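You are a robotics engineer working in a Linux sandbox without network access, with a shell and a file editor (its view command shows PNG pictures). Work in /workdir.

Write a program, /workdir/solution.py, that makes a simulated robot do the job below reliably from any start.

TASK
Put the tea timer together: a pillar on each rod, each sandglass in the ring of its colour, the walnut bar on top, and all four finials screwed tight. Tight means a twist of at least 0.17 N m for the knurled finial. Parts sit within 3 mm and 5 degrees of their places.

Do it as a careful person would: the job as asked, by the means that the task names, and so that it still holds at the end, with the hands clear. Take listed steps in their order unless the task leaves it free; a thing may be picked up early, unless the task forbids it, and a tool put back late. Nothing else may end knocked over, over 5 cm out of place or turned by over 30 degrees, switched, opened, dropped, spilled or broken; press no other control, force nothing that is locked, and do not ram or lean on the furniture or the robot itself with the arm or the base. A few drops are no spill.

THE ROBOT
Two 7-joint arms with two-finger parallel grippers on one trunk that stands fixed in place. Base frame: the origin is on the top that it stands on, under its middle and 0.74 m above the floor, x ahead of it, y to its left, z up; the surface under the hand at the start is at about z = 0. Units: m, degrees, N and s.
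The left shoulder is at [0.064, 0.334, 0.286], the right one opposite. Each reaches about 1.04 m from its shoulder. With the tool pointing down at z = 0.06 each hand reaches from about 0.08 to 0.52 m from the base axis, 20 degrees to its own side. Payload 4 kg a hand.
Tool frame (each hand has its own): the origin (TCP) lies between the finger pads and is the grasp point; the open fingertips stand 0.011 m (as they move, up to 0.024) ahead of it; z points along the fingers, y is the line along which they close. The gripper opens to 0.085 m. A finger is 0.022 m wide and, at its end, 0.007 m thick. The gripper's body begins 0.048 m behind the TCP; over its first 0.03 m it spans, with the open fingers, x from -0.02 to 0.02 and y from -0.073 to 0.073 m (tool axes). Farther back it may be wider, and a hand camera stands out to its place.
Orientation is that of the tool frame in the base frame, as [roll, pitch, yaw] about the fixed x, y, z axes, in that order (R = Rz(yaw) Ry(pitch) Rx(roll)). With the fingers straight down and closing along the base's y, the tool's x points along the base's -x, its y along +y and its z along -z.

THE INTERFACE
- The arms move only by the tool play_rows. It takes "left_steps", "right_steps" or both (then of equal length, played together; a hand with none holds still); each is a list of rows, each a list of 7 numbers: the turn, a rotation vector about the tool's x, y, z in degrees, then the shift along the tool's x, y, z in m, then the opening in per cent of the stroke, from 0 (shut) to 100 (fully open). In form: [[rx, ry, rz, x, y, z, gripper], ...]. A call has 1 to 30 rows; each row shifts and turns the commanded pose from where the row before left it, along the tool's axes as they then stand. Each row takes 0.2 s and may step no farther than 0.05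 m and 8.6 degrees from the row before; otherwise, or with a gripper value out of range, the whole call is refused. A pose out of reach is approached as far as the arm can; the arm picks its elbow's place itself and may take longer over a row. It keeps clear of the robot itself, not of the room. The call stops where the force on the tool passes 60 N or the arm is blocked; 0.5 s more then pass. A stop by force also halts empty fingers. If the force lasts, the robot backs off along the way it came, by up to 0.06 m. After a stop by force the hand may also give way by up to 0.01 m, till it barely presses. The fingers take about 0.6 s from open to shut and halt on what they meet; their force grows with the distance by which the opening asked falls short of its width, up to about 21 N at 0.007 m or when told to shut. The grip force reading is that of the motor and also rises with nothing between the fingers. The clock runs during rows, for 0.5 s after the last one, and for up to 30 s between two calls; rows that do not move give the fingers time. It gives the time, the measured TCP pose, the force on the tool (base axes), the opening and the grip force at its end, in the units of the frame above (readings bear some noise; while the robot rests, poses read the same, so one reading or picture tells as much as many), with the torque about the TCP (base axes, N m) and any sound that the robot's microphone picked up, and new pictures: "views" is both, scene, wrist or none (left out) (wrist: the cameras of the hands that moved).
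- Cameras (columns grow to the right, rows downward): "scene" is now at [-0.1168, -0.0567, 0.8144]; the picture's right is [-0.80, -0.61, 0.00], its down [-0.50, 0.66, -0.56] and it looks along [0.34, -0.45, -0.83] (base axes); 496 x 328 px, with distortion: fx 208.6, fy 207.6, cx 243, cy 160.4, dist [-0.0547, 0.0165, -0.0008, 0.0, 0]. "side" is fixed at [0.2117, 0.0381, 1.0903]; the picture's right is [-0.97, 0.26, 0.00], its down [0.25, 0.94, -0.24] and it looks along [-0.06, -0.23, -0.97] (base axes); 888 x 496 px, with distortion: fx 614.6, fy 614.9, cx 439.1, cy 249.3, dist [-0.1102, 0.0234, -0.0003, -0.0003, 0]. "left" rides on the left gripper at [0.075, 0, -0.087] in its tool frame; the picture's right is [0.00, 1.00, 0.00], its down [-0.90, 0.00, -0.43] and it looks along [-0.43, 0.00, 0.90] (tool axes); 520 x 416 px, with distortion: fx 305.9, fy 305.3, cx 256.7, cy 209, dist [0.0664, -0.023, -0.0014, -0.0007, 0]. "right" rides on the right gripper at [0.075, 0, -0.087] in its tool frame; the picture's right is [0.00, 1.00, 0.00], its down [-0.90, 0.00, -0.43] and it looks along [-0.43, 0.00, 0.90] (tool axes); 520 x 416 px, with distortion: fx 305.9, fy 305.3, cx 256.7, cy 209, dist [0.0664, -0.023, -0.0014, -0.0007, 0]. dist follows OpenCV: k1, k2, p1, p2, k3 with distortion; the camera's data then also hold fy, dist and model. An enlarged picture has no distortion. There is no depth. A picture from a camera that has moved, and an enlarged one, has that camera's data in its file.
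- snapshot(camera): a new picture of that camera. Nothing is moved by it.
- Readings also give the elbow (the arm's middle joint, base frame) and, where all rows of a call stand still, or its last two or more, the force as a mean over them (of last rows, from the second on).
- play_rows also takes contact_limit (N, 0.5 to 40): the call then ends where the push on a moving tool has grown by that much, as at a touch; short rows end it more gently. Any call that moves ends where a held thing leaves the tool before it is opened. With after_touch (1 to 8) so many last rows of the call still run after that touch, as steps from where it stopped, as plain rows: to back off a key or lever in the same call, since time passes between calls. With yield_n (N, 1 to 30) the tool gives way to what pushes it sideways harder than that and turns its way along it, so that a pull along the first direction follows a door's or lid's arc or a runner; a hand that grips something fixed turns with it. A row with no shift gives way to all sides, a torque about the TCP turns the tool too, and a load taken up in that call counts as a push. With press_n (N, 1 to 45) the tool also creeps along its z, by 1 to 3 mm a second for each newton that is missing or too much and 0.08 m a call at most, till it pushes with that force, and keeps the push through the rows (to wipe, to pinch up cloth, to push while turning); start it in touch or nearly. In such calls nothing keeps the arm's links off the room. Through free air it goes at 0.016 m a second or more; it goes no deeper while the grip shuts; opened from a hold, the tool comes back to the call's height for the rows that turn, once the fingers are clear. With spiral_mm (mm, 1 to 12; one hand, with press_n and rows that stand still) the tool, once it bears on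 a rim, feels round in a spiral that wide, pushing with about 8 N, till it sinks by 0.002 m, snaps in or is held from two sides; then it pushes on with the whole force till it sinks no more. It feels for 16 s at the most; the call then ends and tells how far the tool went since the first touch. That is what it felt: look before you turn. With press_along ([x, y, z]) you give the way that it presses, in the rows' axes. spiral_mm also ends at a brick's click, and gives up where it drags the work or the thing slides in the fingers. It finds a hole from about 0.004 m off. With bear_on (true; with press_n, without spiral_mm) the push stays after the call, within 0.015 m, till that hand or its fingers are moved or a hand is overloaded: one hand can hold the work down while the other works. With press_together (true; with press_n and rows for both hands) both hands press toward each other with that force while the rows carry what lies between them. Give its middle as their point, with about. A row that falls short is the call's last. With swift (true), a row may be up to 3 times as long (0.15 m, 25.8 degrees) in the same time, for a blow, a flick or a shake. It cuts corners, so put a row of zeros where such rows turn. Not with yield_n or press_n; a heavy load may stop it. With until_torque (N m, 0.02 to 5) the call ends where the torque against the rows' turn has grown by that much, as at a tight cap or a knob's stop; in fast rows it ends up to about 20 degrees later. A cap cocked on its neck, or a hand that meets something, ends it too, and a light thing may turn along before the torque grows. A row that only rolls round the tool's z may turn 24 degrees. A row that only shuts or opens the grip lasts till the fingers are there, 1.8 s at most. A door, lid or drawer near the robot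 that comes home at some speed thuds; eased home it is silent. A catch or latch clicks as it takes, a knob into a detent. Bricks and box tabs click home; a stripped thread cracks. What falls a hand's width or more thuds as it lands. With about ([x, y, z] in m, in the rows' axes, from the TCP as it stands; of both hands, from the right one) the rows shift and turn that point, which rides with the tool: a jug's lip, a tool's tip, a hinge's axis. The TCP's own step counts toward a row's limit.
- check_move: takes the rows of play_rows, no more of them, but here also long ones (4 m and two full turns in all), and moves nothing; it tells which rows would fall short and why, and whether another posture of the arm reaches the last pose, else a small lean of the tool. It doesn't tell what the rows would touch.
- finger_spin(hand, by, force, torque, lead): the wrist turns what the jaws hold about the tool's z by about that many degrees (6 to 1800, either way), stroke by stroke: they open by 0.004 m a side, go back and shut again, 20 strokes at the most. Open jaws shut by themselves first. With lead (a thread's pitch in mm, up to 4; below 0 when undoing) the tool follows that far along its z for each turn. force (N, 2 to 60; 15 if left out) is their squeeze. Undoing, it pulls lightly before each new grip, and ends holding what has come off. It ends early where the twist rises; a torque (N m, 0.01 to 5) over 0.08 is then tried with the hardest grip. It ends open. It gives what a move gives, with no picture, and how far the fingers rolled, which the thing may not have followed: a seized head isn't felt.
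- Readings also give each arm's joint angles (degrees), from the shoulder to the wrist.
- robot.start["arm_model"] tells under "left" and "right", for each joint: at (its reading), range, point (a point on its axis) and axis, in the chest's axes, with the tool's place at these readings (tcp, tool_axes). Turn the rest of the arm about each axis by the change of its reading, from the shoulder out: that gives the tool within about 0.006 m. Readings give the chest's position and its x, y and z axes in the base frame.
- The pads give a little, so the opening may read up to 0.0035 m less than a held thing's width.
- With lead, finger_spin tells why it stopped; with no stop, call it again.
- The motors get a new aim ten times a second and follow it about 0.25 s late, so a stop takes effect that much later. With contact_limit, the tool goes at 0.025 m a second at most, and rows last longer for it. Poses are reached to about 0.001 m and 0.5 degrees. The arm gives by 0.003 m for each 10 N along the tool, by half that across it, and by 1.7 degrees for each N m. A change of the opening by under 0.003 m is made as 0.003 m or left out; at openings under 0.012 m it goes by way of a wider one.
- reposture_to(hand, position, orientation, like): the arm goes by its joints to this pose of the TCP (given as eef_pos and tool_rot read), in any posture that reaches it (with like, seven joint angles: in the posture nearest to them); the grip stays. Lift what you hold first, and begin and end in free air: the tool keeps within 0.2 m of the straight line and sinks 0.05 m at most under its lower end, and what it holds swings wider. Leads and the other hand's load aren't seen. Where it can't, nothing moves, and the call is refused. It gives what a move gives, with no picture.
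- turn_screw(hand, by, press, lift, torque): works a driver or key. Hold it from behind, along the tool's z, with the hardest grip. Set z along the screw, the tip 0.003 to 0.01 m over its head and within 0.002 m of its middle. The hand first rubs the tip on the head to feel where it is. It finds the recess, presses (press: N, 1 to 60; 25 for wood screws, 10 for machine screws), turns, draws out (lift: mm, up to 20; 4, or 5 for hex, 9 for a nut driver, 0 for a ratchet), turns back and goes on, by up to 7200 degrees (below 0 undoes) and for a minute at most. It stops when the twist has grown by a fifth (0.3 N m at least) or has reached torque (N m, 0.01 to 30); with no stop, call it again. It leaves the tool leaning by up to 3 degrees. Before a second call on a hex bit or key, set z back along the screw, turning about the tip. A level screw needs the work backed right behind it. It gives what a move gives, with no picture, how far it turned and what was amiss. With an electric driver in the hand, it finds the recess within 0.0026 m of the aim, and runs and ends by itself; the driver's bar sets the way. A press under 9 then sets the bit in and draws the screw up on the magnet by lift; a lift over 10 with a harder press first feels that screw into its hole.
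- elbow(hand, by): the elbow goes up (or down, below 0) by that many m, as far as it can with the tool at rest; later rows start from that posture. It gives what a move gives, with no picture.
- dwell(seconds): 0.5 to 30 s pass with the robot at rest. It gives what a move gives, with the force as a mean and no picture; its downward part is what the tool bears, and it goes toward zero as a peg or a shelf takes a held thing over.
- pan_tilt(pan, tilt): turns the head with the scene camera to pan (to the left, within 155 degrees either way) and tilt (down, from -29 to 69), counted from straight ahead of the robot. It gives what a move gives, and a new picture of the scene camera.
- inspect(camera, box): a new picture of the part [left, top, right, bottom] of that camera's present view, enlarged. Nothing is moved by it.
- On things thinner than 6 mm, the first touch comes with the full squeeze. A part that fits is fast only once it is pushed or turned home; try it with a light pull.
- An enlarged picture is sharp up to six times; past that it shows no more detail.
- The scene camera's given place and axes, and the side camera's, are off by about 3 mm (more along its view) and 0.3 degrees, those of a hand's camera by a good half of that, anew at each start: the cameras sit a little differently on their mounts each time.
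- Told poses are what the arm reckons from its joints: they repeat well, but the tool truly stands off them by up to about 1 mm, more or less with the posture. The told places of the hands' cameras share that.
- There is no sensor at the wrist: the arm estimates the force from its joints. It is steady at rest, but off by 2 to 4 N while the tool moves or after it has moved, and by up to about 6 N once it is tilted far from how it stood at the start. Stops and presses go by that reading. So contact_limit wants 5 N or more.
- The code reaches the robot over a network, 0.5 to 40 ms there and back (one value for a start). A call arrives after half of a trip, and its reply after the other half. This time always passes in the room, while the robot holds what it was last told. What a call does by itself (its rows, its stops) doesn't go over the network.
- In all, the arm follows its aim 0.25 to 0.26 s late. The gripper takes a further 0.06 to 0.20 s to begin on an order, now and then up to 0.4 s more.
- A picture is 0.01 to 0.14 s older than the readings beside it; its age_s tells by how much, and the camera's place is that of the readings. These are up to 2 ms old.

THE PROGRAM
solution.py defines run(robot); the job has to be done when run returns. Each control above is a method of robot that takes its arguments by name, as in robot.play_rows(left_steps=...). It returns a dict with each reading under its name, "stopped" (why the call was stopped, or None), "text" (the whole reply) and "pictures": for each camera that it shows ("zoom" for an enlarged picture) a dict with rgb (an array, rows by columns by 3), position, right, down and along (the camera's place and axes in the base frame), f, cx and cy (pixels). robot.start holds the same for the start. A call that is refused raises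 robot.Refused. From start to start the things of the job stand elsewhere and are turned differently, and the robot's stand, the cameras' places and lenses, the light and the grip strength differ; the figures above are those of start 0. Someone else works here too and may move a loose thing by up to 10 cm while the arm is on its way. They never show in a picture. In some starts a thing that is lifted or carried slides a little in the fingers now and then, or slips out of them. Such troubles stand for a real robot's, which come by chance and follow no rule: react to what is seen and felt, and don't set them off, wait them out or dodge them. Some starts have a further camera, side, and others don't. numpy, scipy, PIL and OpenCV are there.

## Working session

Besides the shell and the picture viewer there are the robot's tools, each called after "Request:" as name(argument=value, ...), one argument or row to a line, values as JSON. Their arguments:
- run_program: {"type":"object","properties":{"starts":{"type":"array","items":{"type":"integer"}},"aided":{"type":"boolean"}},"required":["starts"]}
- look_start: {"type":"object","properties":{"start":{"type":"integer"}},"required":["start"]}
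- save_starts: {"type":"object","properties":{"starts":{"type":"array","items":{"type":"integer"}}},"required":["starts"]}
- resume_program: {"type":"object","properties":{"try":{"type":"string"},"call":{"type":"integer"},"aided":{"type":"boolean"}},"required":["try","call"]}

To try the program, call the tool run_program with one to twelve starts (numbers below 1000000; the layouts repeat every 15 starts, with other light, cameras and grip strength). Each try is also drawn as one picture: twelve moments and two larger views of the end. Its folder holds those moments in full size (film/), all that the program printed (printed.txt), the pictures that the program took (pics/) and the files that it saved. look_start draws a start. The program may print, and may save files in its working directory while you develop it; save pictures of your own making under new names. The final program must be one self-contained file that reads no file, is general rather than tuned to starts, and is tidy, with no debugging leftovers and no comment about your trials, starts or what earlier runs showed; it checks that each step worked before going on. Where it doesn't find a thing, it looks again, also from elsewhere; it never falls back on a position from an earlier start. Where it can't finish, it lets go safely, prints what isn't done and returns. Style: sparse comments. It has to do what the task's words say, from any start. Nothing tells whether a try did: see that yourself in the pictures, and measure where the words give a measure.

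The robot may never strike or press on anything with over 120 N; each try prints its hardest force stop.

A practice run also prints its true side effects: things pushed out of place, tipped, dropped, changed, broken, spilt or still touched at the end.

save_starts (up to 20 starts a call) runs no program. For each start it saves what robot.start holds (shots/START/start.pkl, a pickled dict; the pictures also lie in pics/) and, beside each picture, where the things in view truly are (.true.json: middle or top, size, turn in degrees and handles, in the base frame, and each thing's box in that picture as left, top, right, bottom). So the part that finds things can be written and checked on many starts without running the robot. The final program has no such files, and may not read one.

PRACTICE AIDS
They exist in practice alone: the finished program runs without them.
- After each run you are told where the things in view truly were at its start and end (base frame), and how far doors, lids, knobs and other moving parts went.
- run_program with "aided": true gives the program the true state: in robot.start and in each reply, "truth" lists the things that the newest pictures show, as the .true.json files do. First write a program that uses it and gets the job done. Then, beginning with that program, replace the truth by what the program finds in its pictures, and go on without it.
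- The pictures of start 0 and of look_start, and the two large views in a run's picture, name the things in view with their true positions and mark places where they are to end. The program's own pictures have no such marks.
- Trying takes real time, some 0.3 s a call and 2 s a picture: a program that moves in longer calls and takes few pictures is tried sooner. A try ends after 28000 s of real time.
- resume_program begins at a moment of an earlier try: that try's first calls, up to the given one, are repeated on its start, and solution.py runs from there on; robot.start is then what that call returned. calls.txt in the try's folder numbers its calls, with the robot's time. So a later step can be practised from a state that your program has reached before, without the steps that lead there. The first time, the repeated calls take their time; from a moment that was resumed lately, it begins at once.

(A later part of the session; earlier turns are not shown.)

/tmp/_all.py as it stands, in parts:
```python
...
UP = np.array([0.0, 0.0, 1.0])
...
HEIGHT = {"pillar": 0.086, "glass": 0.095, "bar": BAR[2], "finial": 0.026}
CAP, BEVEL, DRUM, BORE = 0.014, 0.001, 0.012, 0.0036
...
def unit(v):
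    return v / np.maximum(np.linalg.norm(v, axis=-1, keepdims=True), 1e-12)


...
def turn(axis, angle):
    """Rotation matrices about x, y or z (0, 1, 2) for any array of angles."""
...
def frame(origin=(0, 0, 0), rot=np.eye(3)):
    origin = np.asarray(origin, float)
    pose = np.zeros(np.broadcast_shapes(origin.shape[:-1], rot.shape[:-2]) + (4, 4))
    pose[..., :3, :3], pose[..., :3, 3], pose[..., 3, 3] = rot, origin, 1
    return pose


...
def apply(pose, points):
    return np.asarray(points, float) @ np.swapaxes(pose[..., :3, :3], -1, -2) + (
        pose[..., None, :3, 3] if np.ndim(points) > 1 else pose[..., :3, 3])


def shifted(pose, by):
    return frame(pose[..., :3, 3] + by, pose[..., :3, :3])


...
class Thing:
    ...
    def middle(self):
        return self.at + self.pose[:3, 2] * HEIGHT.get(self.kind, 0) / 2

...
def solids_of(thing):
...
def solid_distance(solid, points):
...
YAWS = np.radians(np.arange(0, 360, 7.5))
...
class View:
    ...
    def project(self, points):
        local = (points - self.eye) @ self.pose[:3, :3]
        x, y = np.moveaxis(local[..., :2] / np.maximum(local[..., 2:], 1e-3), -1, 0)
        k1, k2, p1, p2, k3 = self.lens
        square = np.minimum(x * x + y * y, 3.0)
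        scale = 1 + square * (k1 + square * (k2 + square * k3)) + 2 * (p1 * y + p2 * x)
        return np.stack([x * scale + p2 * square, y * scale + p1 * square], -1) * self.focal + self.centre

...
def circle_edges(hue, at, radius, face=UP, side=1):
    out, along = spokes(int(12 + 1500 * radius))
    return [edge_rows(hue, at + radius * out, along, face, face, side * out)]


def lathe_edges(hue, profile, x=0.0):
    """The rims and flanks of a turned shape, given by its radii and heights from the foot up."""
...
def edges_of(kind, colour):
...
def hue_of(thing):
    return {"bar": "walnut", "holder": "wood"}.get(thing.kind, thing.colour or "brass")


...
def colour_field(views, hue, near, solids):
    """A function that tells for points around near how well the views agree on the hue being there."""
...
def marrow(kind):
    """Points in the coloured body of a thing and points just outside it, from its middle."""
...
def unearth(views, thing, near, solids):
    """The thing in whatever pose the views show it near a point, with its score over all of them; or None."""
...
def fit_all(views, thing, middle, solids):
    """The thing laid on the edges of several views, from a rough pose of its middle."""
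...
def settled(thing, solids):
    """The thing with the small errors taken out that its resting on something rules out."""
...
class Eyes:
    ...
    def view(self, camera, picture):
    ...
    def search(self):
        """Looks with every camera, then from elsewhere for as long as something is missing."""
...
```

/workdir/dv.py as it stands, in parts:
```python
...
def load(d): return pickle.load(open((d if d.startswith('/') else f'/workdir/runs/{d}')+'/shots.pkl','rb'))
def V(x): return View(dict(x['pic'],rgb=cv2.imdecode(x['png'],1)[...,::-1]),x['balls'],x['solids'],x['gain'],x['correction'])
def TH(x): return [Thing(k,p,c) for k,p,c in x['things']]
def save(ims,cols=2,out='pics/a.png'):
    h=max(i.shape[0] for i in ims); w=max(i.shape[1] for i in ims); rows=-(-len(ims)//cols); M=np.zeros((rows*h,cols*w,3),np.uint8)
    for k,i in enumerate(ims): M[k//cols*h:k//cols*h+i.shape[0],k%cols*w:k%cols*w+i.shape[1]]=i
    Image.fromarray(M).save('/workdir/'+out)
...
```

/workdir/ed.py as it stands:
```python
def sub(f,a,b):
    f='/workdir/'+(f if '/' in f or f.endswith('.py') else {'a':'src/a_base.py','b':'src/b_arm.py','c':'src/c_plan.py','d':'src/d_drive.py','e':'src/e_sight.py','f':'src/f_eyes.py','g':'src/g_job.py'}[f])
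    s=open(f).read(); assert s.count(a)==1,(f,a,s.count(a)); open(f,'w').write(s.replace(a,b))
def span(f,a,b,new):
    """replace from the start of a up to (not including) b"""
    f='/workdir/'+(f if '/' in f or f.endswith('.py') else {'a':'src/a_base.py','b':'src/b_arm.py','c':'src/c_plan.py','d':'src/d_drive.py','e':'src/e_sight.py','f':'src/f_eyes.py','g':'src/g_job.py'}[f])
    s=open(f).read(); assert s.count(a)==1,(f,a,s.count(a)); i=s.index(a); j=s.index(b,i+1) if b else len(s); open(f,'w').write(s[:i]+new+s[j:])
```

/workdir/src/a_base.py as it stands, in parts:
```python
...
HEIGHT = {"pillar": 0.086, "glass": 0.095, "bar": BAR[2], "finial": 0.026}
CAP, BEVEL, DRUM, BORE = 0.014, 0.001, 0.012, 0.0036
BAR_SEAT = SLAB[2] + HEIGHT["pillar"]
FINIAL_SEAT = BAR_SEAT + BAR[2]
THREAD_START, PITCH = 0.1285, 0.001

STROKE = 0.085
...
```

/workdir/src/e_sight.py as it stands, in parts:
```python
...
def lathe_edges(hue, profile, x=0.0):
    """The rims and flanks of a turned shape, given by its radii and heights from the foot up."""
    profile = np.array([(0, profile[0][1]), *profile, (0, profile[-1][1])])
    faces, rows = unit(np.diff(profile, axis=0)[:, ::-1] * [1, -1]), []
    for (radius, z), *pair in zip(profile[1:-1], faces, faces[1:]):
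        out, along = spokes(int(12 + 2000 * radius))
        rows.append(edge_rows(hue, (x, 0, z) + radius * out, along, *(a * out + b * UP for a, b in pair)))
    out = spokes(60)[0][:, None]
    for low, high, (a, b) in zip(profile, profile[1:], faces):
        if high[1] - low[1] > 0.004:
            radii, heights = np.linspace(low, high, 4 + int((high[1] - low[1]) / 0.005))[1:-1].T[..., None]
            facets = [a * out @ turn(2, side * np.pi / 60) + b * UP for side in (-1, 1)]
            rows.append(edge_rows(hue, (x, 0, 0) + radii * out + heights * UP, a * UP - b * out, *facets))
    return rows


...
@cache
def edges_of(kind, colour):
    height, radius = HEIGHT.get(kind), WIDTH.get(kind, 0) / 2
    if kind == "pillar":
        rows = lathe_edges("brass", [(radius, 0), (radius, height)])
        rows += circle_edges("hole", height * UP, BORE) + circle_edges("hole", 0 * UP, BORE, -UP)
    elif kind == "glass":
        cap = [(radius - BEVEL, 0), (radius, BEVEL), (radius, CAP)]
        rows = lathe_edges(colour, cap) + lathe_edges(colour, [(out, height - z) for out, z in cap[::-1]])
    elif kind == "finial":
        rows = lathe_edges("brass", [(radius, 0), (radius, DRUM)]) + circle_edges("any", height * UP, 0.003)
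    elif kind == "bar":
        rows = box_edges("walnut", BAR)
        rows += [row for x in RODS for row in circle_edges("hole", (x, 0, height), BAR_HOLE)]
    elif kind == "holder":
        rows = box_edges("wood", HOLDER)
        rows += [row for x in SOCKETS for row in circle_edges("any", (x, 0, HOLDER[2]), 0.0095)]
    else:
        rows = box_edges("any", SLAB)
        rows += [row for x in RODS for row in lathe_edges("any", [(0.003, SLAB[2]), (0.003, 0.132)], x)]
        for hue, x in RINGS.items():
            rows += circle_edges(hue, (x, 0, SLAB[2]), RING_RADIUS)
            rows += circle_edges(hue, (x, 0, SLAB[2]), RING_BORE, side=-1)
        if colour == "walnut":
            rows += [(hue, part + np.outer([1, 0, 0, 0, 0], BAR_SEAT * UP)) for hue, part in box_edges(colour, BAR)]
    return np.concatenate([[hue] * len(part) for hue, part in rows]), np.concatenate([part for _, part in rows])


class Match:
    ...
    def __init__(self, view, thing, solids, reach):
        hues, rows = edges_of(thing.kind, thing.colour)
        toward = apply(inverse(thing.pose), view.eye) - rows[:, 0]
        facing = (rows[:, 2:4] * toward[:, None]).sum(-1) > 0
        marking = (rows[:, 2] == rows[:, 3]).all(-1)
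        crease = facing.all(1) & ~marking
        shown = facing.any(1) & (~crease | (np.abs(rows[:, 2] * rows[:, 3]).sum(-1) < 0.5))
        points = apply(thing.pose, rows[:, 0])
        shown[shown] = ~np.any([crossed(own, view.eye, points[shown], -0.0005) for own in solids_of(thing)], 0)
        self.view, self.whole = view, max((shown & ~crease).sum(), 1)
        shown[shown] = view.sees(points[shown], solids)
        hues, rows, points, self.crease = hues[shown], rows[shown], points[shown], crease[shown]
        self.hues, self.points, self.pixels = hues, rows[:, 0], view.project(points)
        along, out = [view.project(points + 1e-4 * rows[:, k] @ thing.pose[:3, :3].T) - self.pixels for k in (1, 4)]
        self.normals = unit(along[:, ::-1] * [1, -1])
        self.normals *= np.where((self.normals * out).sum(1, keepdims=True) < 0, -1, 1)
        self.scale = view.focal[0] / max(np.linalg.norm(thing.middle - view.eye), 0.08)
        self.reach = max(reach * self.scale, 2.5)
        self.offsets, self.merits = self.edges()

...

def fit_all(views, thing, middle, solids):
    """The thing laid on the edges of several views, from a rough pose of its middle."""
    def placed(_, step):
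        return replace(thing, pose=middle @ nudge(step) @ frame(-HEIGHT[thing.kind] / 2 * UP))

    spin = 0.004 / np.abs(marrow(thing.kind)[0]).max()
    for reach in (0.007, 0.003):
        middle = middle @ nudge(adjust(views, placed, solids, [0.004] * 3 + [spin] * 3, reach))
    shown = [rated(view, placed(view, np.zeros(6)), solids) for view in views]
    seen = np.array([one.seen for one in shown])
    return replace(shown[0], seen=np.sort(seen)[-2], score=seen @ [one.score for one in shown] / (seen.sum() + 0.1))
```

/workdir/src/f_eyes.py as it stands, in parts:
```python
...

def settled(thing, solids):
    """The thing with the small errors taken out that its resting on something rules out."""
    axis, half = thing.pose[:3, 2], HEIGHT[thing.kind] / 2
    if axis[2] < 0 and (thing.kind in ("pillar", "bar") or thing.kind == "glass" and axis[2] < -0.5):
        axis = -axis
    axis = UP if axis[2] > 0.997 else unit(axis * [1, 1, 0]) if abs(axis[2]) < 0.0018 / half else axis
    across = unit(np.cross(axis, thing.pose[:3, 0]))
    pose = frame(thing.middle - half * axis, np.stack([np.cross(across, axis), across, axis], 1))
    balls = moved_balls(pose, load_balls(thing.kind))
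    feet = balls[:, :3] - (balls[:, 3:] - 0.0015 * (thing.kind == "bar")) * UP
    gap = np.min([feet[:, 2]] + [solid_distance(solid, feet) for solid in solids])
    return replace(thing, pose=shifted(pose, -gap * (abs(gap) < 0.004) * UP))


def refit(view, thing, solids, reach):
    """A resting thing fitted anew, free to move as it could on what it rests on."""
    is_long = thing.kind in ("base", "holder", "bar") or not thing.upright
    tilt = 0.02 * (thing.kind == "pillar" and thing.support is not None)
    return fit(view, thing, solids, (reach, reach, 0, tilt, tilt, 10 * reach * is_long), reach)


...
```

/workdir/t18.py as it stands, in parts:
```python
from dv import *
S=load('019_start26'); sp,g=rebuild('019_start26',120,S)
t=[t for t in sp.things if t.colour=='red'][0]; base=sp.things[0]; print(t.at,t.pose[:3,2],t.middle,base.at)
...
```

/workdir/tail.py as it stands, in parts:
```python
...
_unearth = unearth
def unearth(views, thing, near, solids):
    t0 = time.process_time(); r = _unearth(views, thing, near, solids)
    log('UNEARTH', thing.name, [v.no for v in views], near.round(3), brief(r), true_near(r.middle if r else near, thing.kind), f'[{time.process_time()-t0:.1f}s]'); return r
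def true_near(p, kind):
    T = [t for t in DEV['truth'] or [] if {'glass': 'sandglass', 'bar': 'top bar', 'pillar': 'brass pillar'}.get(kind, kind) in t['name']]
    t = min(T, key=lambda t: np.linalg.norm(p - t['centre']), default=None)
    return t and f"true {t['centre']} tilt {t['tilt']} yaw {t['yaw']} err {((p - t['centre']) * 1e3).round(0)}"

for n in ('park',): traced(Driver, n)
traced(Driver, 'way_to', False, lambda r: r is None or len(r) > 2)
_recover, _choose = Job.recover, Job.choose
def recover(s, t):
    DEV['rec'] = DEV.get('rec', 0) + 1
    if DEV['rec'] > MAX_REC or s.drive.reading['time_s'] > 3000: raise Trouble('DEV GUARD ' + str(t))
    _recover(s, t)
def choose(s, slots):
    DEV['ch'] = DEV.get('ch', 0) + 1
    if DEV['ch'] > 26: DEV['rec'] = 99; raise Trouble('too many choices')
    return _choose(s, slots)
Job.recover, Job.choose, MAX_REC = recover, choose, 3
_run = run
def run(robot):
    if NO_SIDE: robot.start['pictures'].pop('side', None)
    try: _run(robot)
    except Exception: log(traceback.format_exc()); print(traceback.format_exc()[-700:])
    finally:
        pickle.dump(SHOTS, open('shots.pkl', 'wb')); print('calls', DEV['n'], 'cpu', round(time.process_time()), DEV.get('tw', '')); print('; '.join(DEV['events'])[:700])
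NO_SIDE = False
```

```bash
cd /workdir && cat > t19.py <<'EOF'
from dv import *
# t19.py run:view[:name] ... raw crops around the true part nearest to the left/right tool or to a point
ims=[]; C={}
for a in sys.argv[1:]:
    run,i,name=a.split(':'); S=C.get(run) or C.setdefault(run,load('019_start'+run if len(run)<3 else run)); x=S[int(i)]; v=V(x)
    T=[t for t in x['truth'] if name in t['name']]; odd=[t for t in T if t['tilt']>5] or T
    t=min(odd,key=lambda t:np.linalg.norm(np.array(t['centre'])-v.eye)); c=np.array(t['centre']); p=v.project(c); r=int((0.03 if name=='finial' else .065)*v.focal[0]/np.linalg.norm(c-v.eye))
    im=cv2.getRectSubPix(np.clip(v.rgb,0,255).astype(np.uint8),(2*r,2*r),tuple(map(float,p))); im=cv2.resize(im,(260,260),interpolation=cv2.INTER_CUBIC)
    cv2.putText(im,f"{run}:{i} t{t['tilt']} z{c[2]} r{r}",(2,12),0,.42,(255,255,0),1); ims.append(im); print(a,{k:t[k] for k in('centre','tilt','yaw')})
save(ims,5)
EOF
python3 t19.py 20:168:finial 20:169:finial 20:172:finial 20:173:finial 20:178:finial 21:134:finial 21:135:finial 21:136:finial 21:137:finial 21:138:finial 24:218:finial 24:219:finial 24:220:finial 24:221:finial 24:223:finial
```

```text
20:168:finial {'centre': [0.397, -0.496, 0.011], 'tilt': 122, 'yaw': -9.0}
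20:169:finial {'centre': [0.397, -0.496, 0.011], 'tilt': 122, 'yaw': -9.0}
20:172:finial {'centre': [0.397, -0.496, 0.011], 'tilt': 122, 'yaw': -9.0}
20:173:finial {'centre': [0.397, -0.496, 0.011], 'tilt': 122, 'yaw': -9.0}
20:178:finial {'centre': [0.396, -0.494, 0.011], 'tilt': 121, 'yaw': -7.0}
21:134:finial {'centre': [0.427, -0.464, 0.011], 'tilt': 122, 'yaw': -161.0}
21:135:finial {'centre': [0.427, -0.464, 0.011], 'tilt': 122, 'yaw': -161.0}
21:136:finial {'centre': [0.427, -0.463, 0.169], 'tilt': 122, 'yaw': -162.0}
21:137:finial {'centre': [0.467, -0.422, 0.168], 'tilt': 122, 'yaw': -154.0}
21:138:finial {'centre': [0.466, -0.422, 0.015], 'tilt': 122, 'yaw': -154.0}
24:218:finial {'centre': [0.152, -0.025, 0.135], 'tilt': 90, 'yaw': -20.0}
24:219:finial {'centre': [0.152, -0.025, 0.135], 'tilt': 90, 'yaw': -20.0}
24:220:finial {'centre': [0.152, -0.025, 0.135], 'tilt': 90, 'yaw': -20.0}
24:221:finial {'centre': [0.152, -0.025, 0.135], 'tilt': 90, 'yaw': -20.0}
24:223:finial {'centre': [0.152, -0.025, 0.135], 'tilt': 90, 'yaw': -20.0}
```

View /workdir/pics/a.png

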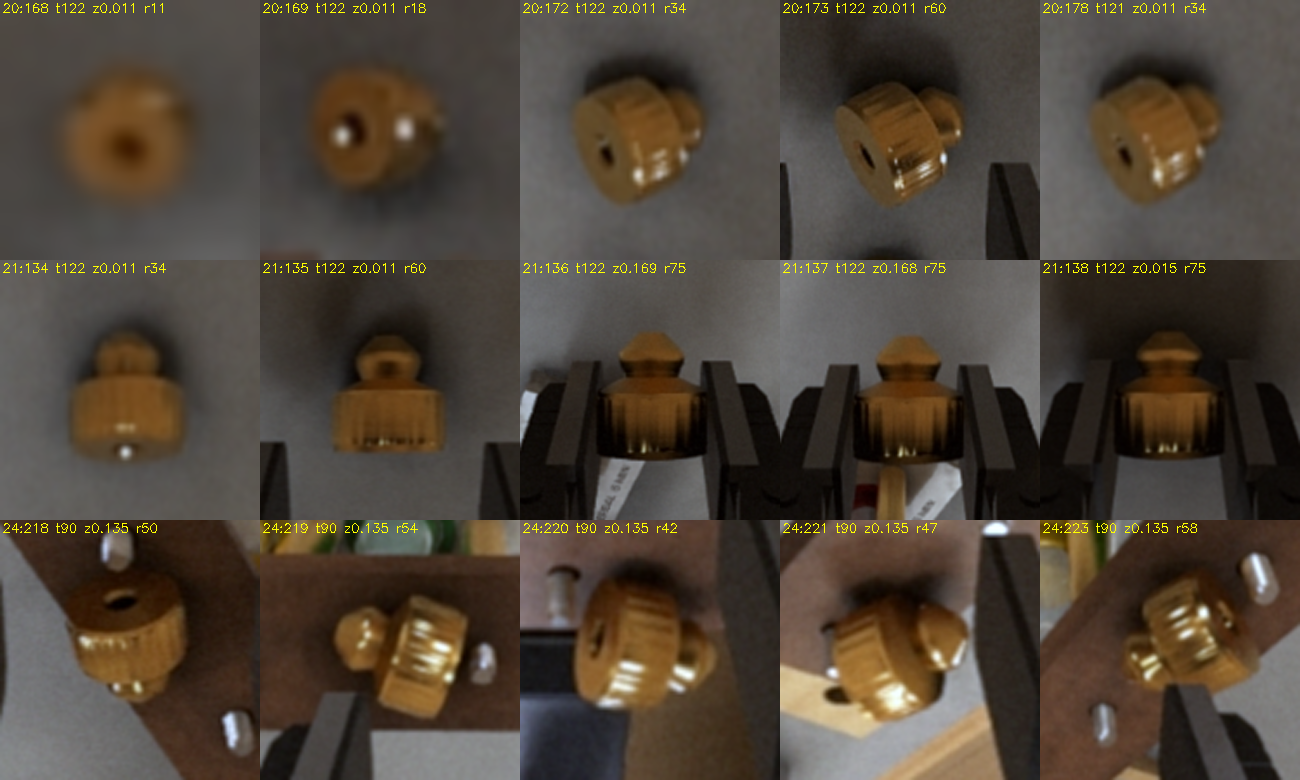

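```bash
cd /workdir && for s in 21 24 25 20 26 27; do grep -B1 "^ *gauge \(pillar\|.*glass\) False" runs/019_start$s/log.txt | grep -v "^--" | paste - - | sed -E 's/ +/ /g' | cut -c1-140 | sed "s/^/$s /" | head -7; done
```

```text
21  view78 call 287 right	 gauge yellow sandglass False sc 0.37/0.53 foot [29.6 -0.7 87.6] d [0. 0. 0.] rot [0. 0. 0.]
24  view79 call 288 right	 gauge red sandglass False sc 0.46/0.57 foot [87.5 0. -1.3] d [0. 0. 0.] rot [0. 0. 0.]
24  view81 call 293 right	 gauge red sandglass False sc 0.40/0.58 foot [87.6 0.3 -0.8] d [0. 0. 0.] rot [0. 0. 0.]
24  view91 call 329 right	 gauge red sandglass False sc 0.41/0.85 foot [-74. 0. 59.3] d [0. 0. 0.] rot [0. 0. 0.]
24  view92 call 332 right	 gauge red sandglass False sc 0.33/0.85 foot [-74. 0. 59.3] d [0. 0. 0.] rot [0. 0. 0.]
24  view111 call 391 right	 gauge red sandglass False sc 0.37/0.88 foot [-74.7 0. 58.5] d [0. 0. 0.] rot [0. 0. 0.]
25  view54 call 196 right	 gauge pillar False sc 0.29/0.73 foot [13.2 -0.2 77.4] d [0. 0. 0.] rot [0. 0. 0.]
```

```bash
cd /workdir && python3 dv.py 019_start24 79 81 91 92 111 113 && cp pics/a.png pics/b.png && python3 dv.py 019_start21 78 && cp pics/a.png pics/c.png && python3 dv.py 019_start25 54 && python3 -c "
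from dv import *
a,b,c=[np.array(Image.open(f'pics/{x}.png')) for x in 'abc']
save([b[:416,:520],b[:416,520:1040],b[:416,1040:],b[416:,:520],c,a],3)"
```

```text
(no output)
```

View /workdir/pics/a.png

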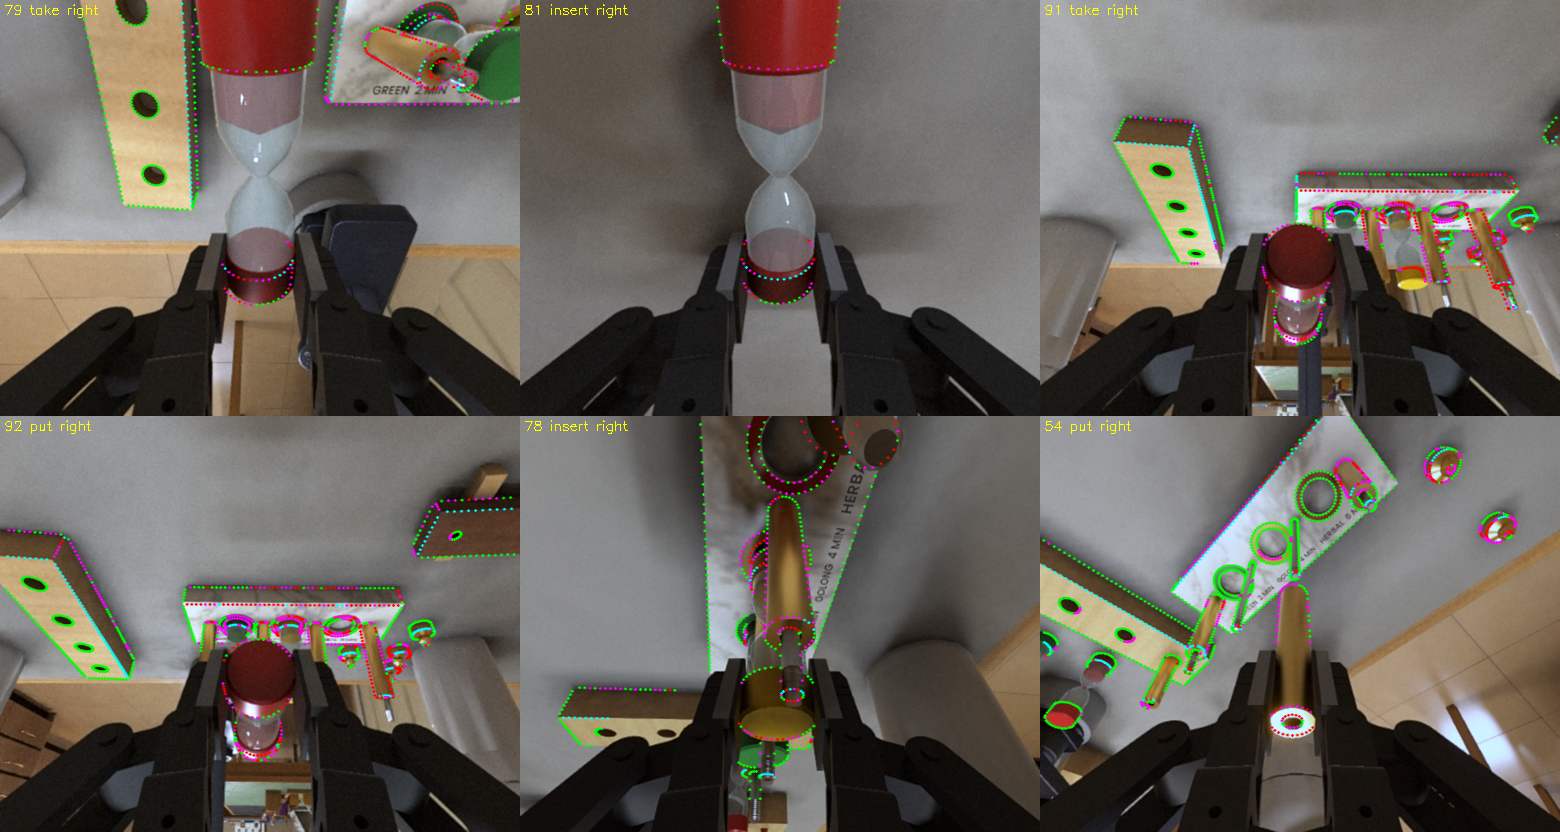

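```bash
cd /workdir && python3 - <<'EOF'
import re,glob,collections,numpy as np
D=collections.defaultdict(list)
for f in glob.glob('runs/019_*/log.txt'):
    for l in open(f):
        m=re.match(r'\s*gauge (.*?) (True|False) sc ([\d.]+)/([\d.]+)',l)
        if m: D[m[1].split()[-1],m[2]].append(float(m[3]))
for k,v in sorted(D.items()): print(k,len(v),np.percentile(v,[0,5,25,50,100]).round(2))
D=collections.defaultdict(list)
for f in glob.glob('runs/018_*/log.txt'):
    for l in open(f):
        m=re.match(r'\s*gauge (finial|walnut bar) (True|False) sc ([\d.]+)/([\d.]+)',l)
        if m: D[m[1].split()[-1],m[2]].append(float(m[3]))
for k,v in sorted(D.items()): print('018',k,len(v),np.percentile(v,[0,5,25,50,100]).round(2))
EOF
grep -h "gauge finial" runs/019_start21/log.txt | grep -v EVENT | cut -c1-110 | head -8; grep -h "^ *track finial" runs/019_start21/log.txt runs/019_start20/log.txt | grep "0.42\|0.39" | cut -c1-80 | sed -n '1,8p;30,36p'
```

```text
('bar', 'True') 13 [0.63 0.64 0.65 0.73 0.84]
('finial', 'False') 19 [0.17 0.18 0.22 0.24 0.35]
('finial', 'True') 13 [0.45 0.46 0.58 0.63 0.73]
('pillar', 'False') 1 [0.29 0.29 0.29 0.29 0.29]
('pillar', 'True') 108 [0.39 0.45 0.52 0.56 0.84]
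('sandglass', 'False') 6 [0.33 0.34 0.37 0.38 0.46]
('sandglass', 'True') 61 [0.41 0.44 0.59 0.65 0.79]
018 ('bar', 'True') 18 [0.66 0.67 0.72 0.75 0.83]
018 ('finial', 'True') 65 [0.6  0.63 0.69 0.72 0.83]
  gauge finial True sc 0.56/0.74 foot [ 0.2 -0.  24.8] d [-0. -0.  0.] rot [ 0. -0. -0.]
  gauge finial False sc 0.23/0.74 foot [ 0.9  0.  25.2] d [0. 0. 0.] rot [0. 0. 0.]
      gauge finial False sc 0.25/0.74 foot [ 0.9  0.  25.2] d [0. 0. 0.] rot [0. 0. 0.]
        gauge finial False sc 0.20/0.74 foot [ 0.9  0.  25.2] d [0. 0. 0.] rot [0. 0. 0.]
  gauge finial False sc 0.23/0.74 foot [ 0.2  0.  25.3] d [0. 0. 0.] rot [0. 0. 0.]
      gauge finial False sc 0.21/0.74 foot [ 0.2  0.  25.3] d [0. 0. 0.] rot [0. 0. 0.]
        gauge finial True sc 0.45/0.74 foot [ 0.4 -0.2 30.1] d [ 0.2 -0.2  4.8] rot [0.  0.4 0. ]
  gauge finial False sc 0.18/0.72 foot [ 0.1  0.  25.4] d [0. 0. 0.] rot [0. 0. 0.]
      track finial True sc 0.50/1.00 at [ 0.4622 -0.4216  0.    ] d [ 2.2 -1.6  
    track finial True sc 0.66/1.00 at [ 0.4622 -0.4216  0.    ] d [0. 0. 0.] til
    track finial True sc 0.50/1.00 at [ 0.4618 -0.4218  0.    ] d [-0.3 -0.1  0.
  track finial True sc 0.54/1.00 at [ 0.462  -0.4217  0.    ] d [ 0.2  0.1 -0. ]
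  track finial True sc 0.53/1.00 at [ 0.462  -0.4217 -0.    ] d [-0. -0. -0.] ti
  track finial True sc 0.41/1.00 at [ 0.4601 -0.4215  0.    ] d [-1.9  0.2  0. ]
      track finial True sc 0.45/1.00 at [ 0.422  -0.4614  0.    ] d [ 2.  -1.4  
    track finial True sc 0.69/1.00 at [ 0.422  -0.4614  0.    ] d [0. 0. 0.] til
      track finial True sc 0.69/1.00 at [ 0.3964 -0.5834  0.    ] d [0. 0. 0.] t
      track finial True sc 0.66/1.00 at [ 0.3964 -0.5834  0.    ] d [0. 0. 0.] t
      track finial True sc 0.66/1.00 at [ 0.3964 -0.5834  0.    ] d [0. 0. 0.] t
      track finial True sc 0.81/0.80 at [ 0.3964 -0.5834  0.    ] d [0. 0. 0.] t
      track finial True sc 0.67/1.00 at [ 0.3964 -0.5834  0.    ] d [0. 0. 0.] t
        track finial True sc 0.82/1.00 at [ 0.3968 -0.5795 -0.    ] d [ 0.4  3.9
  track finial True sc 0.62/0.63 at [ 0.3958 -0.5772 -0.    ] d [-0.9  2.3 -0. ]
```

```bash
cd /workdir && cp -r src src_019 && python3 - <<'EOF'
from ed import *
# --- finial model
sub('a','''CAP, BEVEL, DRUM, BORE = 0.014, 0.001, 0.012, 0.0036
''','''CAP, BEVEL, DRUM, BORE = 0.014, 0.001, 0.012, 0.0036
KNOB = [(0.006, 0.0155), (0.0074, 0.020), (0.003, 0.026)]
TILTS = {kind: np.radians(tilts) for kind, tilts in
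         {"pillar": [0, 90], "glass": [0, 90], "finial": [0, 90, 122], "bar": [0]}.items()}
''')
sub('e','''        if high[1] - low[1] > 0.004:''','''        if high[1] - low[1] > 0.003:''')
sub('e','def edges_of(kind, colour):','def edges_of(kind, colour, upright):')
sub('e','''    elif kind == "finial":
        rows = lathe_edges("brass", [(radius, 0), (radius, DRUM)]) + circle_edges("any", height * UP, 0.003)
''','''    elif kind == "finial" and upright:
        rows = lathe_edges("brass", [(radius, 0), (radius, DRUM)]) + circle_edges("any", height * UP, 0.003)
    elif kind == "finial":
        rows = lathe_edges("brass", [(radius, 0), (radius, DRUM), *KNOB]) + circle_edges("hole", 0 * UP, 0.003, -UP)
''')
sub('e','edges_of(thing.kind, thing.colour)\n        toward','edges_of(thing.kind, thing.colour, thing.upright)\n        toward')
span('e','def unearth(views, thing, near, solids):','def fit_all','''def unearth(views, thing, near, solids):
    """Poses, however odd, in which the views may show the thing near a point, with their scores over all views."""
    strong, field = colour_field(views, hue_of(thing), near, solids)
    if not len(strong):
        return []
    random, (core, shell), count = np.random.default_rng(len(strong)), marrow(thing.kind), 600

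    def merit(poses):
        return field(apply(poses, core)).mean(-1) - 0.5 * field(apply(poses, shell)).mean(-1)

    poses = frame(random.choice(strong, count),
                  turn(2, random.uniform(0, 2 * np.pi, count)) @ turn(1, random.choice(TILTS[thing.kind], count)))
    merits = merit(poses)
    for spread in np.geomspace(0.4 * np.abs(core).max(), 0.001, 60):
        spin = Rotation.from_rotvec(random.normal(size=(count, 3)) * spread / np.abs(core).max()).as_matrix()
        tries = poses @ frame(random.normal(size=(count, 3)) * spread * 0.6, spin)
        better = (gains := merit(tries)) > merits
        poses[better], merits[better] = tries[better], gains[better]
    seeds, axis, is_round = [], 2 * (thing.kind != "bar"), thing.kind == "finial"
    for pose in poses[np.argsort(-merits)][:(merits > 0.4 * merits.max()).sum()]:
        if all(np.linalg.norm(pose[:3, 3] - seed[:3, 3]) > (0.025 if is_round else 0.008)
               or not is_round and np.linalg.norm(pose[:3, axis] - seed[:3, axis]) > 0.45 for seed in seeds):
            seeds.append(pose)
    if is_round:
        rots = [turn(2, yaw) @ turn(1, tilt) for tilt in TILTS["finial"] for yaw in YAWS[::5 if tilt else 99]]
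        seeds = [frame(apply(seed, core.mean(0)), rot) @ frame(-core.mean(0)) for seed in seeds[:3] for rot in rots]
    found = [fit_all(views, thing, seed, solids) for seed in (seeds if is_round else seeds[:12])]
    for one in found: one.fill = merit(frame(one.middle, one.pose[:3, :3]))
    return found


''')
span('f','def settled(thing, solids):','def refit','''def settled(thing, solids):
    """The thing with the small errors taken out that its resting on something rules out; None if it rests on nothing."""
    axis, tilts = thing.pose[:3, 2], TILTS[thing.kind]
    if axis[2] < 0 and (thing.kind in ("pillar", "bar") or thing.kind == "glass" and axis[2] < -0.5):
        axis = -axis
    off = np.abs(tilts - np.arccos(min(axis[2], 1)))
    if off.min() < 0.003 / np.abs(marrow(thing.kind)[0]).max():
        axis = (turn(2, np.arctan2(axis[1], axis[0])) @ turn(1, tilts[off.argmin()]))[:, 2]
    across = unit(np.cross(axis, thing.pose[:3, 0]))
    pose = frame(thing.middle - HEIGHT[thing.kind] / 2 * axis, np.stack([np.cross(across, axis), across, axis], 1))
    skin = apply(pose, edges_of(thing.kind, thing.colour, False)[1][:, 0])
    gaps = np.min([skin[:, 2]] + [solid_distance(solid, skin) for solid in solids], 0)
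    drop = gaps[skin[:, 2] < skin[:, 2].min() + 0.0015].min()
    return replace(thing, pose=shifted(pose, -drop * (abs(drop) < 0.004) * UP)) if gaps.min() < 0.004 else None


''')
EOF
cat > t20.py <<'EOF'
from dv import *
import ast
# re-run logged UNEARTH cases offline: t20.py kind run...
kind=sys.argv[1]; name={'glass':'sandglass','bar':'top bar','pillar':'brass pillar'}.get(kind,kind)
for run in sys.argv[2:]:
    S=load(run); cases=[]
    for l in open(f'runs/{run}/log.txt'):
        m=re.search(r'UNEARTH (.*?) (\[[\d, ]+\]) \[([^\]]*)\]',l)
        if m and kind in m[1]: cases.append((m[1],ast.literal_eval(m[2]),np.array(m[3].split(),float)))
    for nm,I,near in cases:
        views=[V(S[i]) for i in I]; T=TH(S[I[-1]]); sol=[s for o in T for s in solids_of(o)]; t0=time.time()
        F=unearth(views,Thing(kind,frame(),nm.split()[0] if kind=='glass' else ''),near,sol)
        G=[(f,settled(f,sol)) for f in F]; G=[g for g in G if g[1] and g[0].seen>.3]
        if not G: print(run[4:],I[0],len(I),'none',len(F)); continue
        G.sort(key=lambda g:-g[0].score); f,s=G[0]
        tr=[t for i in I for t in S[i]['truth'] if name in t['name']]; t=min(tr,key=lambda t:np.linalg.norm(s.middle-t['centre']),default=None); err=(s.middle-t['centre'])*1e3 if t else np.ones(3)*999
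        rival=max([g[0].score for g in G if g[0].pose[:3,2]@f.pose[:3,2]<.9],default=0)
        print(run[4:],I[0],len(I),'TRUE ' if np.abs(err).max()<15 else 'false',f'sc {f.score:.2f} fill {f.fill:.2f} rival {rival:.2f} tilt {np.degrees(np.arccos(f.pose[2,2])):.0f}',(f"/{t['tilt']} err {err.round(0)}" if np.abs(err).max()<15 else s.middle.round(2)),f'{time.time()-t0:.0f}s',flush=True)
EOF
grep -c "UNEARTH finial" runs/019_*/log.txt | tr '\n' ' '; timeout 550 python3 t20.py finial 019_start25 019_start24 019_start21 019_start20
```

```text
runs/019_start20/log.txt:0 runs/019_start21/log.txt:0 runs/019_start22/log.txt:0 runs/019_start24/log.txt:31 runs/019_start25/log.txt:0 runs/019_start26/log.txt:0 runs/019_start27/log.txt:0 runs/019_start29/log.txt:0 start24 170 3 TRUE  sc 0.48 fill 0.88 rival 0.35 tilt 91 /90 err [ 1. -1.  1.] 5s
start24 170 4 TRUE  sc 0.50 fill 0.88 rival 0.37 tilt 90 /90 err [ 1. -1.  1.] 7s
start24 174 3 TRUE  sc 0.45 fill 0.77 rival 0.41 tilt 88 /90 err [1. 1. 1.] 5s
start24 174 4 TRUE  sc 0.67 fill -0.02 rival 0.46 tilt 3 /0 err [-1. -0.  0.] 7s
start24 178 3 none 63
start24 178 4 none 63
start24 182 3 false sc 0.22 fill 0.33 rival 0.21 tilt 114 [ 0.3  -0.36  0.02] 5s
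start24 182 4 TRUE  sc 0.30 fill 0.29 rival 0.28 tilt 122 /0 err [14.  2.  4.] 7s
start24 190 3 false sc 0.19 fill 0.61 rival 0.18 tilt 85 [0.32 0.6  0.01] 6s
start24 190 4 false sc 0.15 fill 0.82 rival 0.14 tilt 98 [0.32 0.6  0.01] 8s
start24 194 3 false sc 0.30 fill 0.48 rival 0.24 tilt 127 [0.2  0.44 0.01] 7s
start24 194 4 none 63
start24 198 3 false sc 0.23 fill 0.18 rival 0.22 tilt 107 [ 0.3  -0.37  0.  ] 6s
start24 198 4 false sc 0.27 fill 0.49 rival 0.27 tilt 116 [ 0.18 -0.12  0.03] 7s
start24 202 3 false sc 0.31 fill 0.07 rival 0.28 tilt 124 [ 0.63 -0.35 -0.01] 6s
start24 202 4 false sc 0.31 fill 0.25 rival 0.31 tilt 65 [ 0.63 -0.41  0.  ] 7s
start24 206 3 false sc 0.20 fill 0.43 rival 0.19 tilt 107 [0.62 0.3  0.01] 6s
start24 206 4 false sc 0.21 fill 0.43 rival 0.21 tilt 128 [0.63 0.31 0.01] 8s
start24 210 3 TRUE  sc 0.43 fill 0.22 rival 0.39 tilt 6 /0 err [ 8. -2.  6.] 6s
start24 210 4 false sc 0.21 fill 0.51 rival 0.00 tilt 92 [-0.04 -0.43  0.01] 7s
start24 218 3 TRUE  sc 0.45 fill 0.77 rival 0.33 tilt 89 /90 err [ 0. -1.  1.] 6s
start24 218 4 TRUE  sc 0.48 fill 0.77 rival 0.35 tilt 89 /90 err [-0. -1.  1.] 8s
start24 222 3 TRUE  sc 0.43 fill 0.74 rival 0.35 tilt 90 /90 err [1. 1. 1.] 6s
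start24 222 4 TRUE  sc 0.43 fill 0.32 rival 0.40 tilt 0 /0 err [ 5.  7. 12.] 7s
start24 226 3 none 63
start24 226 4 none 63
start24 230 3 false sc 0.21 fill 0.34 rival 0.20 tilt 116 [ 0.3  -0.36  0.02] 6s
start24 230 4 TRUE  sc 0.30 fill 0.28 rival 0.27 tilt 120 /0 err [13.  0.  3.] 7s
start24 236 3 false sc 0.24 fill 0.74 rival 0.22 tilt 11 [0.13 0.4  0.01] 6s
start24 236 4 none 63
start24 241 3 false sc 0.33 fill 0.38 rival 0.22 tilt 135 [ 0.62  0.01 -0.  ] 6s
```

```bash
cd /workdir && (timeout 560 python3 t20.py pillar 019_start2{0,1,2,4} > /tmp/p1.txt & timeout 560 python3 t20.py pillar 019_start2{5,6,7,9} > /tmp/p2.txt; wait); timeout 200 python3 t20.py glass 019_start2{0,1,4,5,6,7} | sed 's/^/G /' > /tmp/p3.txt; python3 t20.py bar 019_start25 | sed 's/^/B /' >> /tmp/p3.txt; cat /tmp/p[123].txt | grep TRUE; cat /tmp/p[123].txt | grep false | sort -k6,6r | head -8;  cat /tmp/p[123].txt | grep -c "false\|none"
```

```text
start20 103 3 TRUE  sc 0.67 fill 0.73 rival 0.67 tilt 90 /90 err [-0. -0.  1.] 2s
start21 49 3 TRUE  sc 0.61 fill 0.95 rival 0.60 tilt 0 /0 err [-0.  0.  0.] 2s
start25 40 3 TRUE  sc 0.58 fill 0.82 rival 0.58 tilt 0 /0 err [ 0.  1. -0.] 2s
start26 80 3 TRUE  sc 0.62 fill 0.61 rival 0.62 tilt 90 /90 err [ 0. -0. -0.] 1s
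start27 19 3 TRUE  sc 0.58 fill 0.50 rival 0.57 tilt 90 /90 err [ 0.  0. -0.] 1s
start27 86 3 TRUE  sc 0.46 fill 0.34 rival 0.45 tilt 91 /90 err [-0.  0. -0.] 1s
start27 140 3 TRUE  sc 0.61 fill 0.70 rival 0.60 tilt 89 /90 err [-0. -0. -0.] 1s
G start20 126 3 TRUE  sc 0.68 fill 0.91 rival 0.67 tilt 59 /59 err [ 0. -0.  0.] 1s
G start21 87 3 TRUE  sc 0.66 fill 0.53 rival 0.66 tilt 4 /0 err [-0.  3. -0.] 1s
G start24 67 3 TRUE  sc 0.62 fill 0.70 rival 0.61 tilt 89 /90 err [ 0. -1. -0.] 1s
G start24 106 3 TRUE  sc 0.61 fill 0.92 rival 0.61 tilt 91 /90 err [-0. -0. -0.] 1s
G start24 137 3 TRUE  sc 0.66 fill 0.75 rival 0.65 tilt 90 /90 err [ 1.  0. -0.] 1s
G start26 110 3 TRUE  sc 0.67 fill 0.96 rival 0.67 tilt 91 /90 err [-0. -0. -0.] 1s
start20 92 3 false sc 0.36 fill 0.40 rival 0.36 tilt 91 [ 0.78 -0.17  0.  ] 2s
start27 132 3 false sc 0.34 fill 0.43 rival 0.33 tilt 90 [ 0.89 -0.29  0.  ] 1s
start27 116 3 false sc 0.33 fill 0.73 rival 0.33 tilt 91 [ 0.71 -0.12  0.01] 2s
start27 128 3 false sc 0.33 fill 0.65 rival 0.31 tilt 92 [0.27 0.33 0.01] 1s
start26 64 3 false sc 0.32 fill 0.21 rival 0.32 tilt 93 [ 0.42 -0.48  0.  ] 2s
start27 124 3 false sc 0.30 fill 0.08 rival 0.29 tilt 88 [ 0.27  0.34 -0.  ] 1s
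start27 136 3 false sc 0.30 fill 0.64 rival 0.29 tilt 90 [0.42 0.18 0.01] 2s
start27 136 4 false sc 0.30 fill 0.08 rival 0.29 tilt 88 [ 0.32  0.29 -0.  ] 2s
28
```

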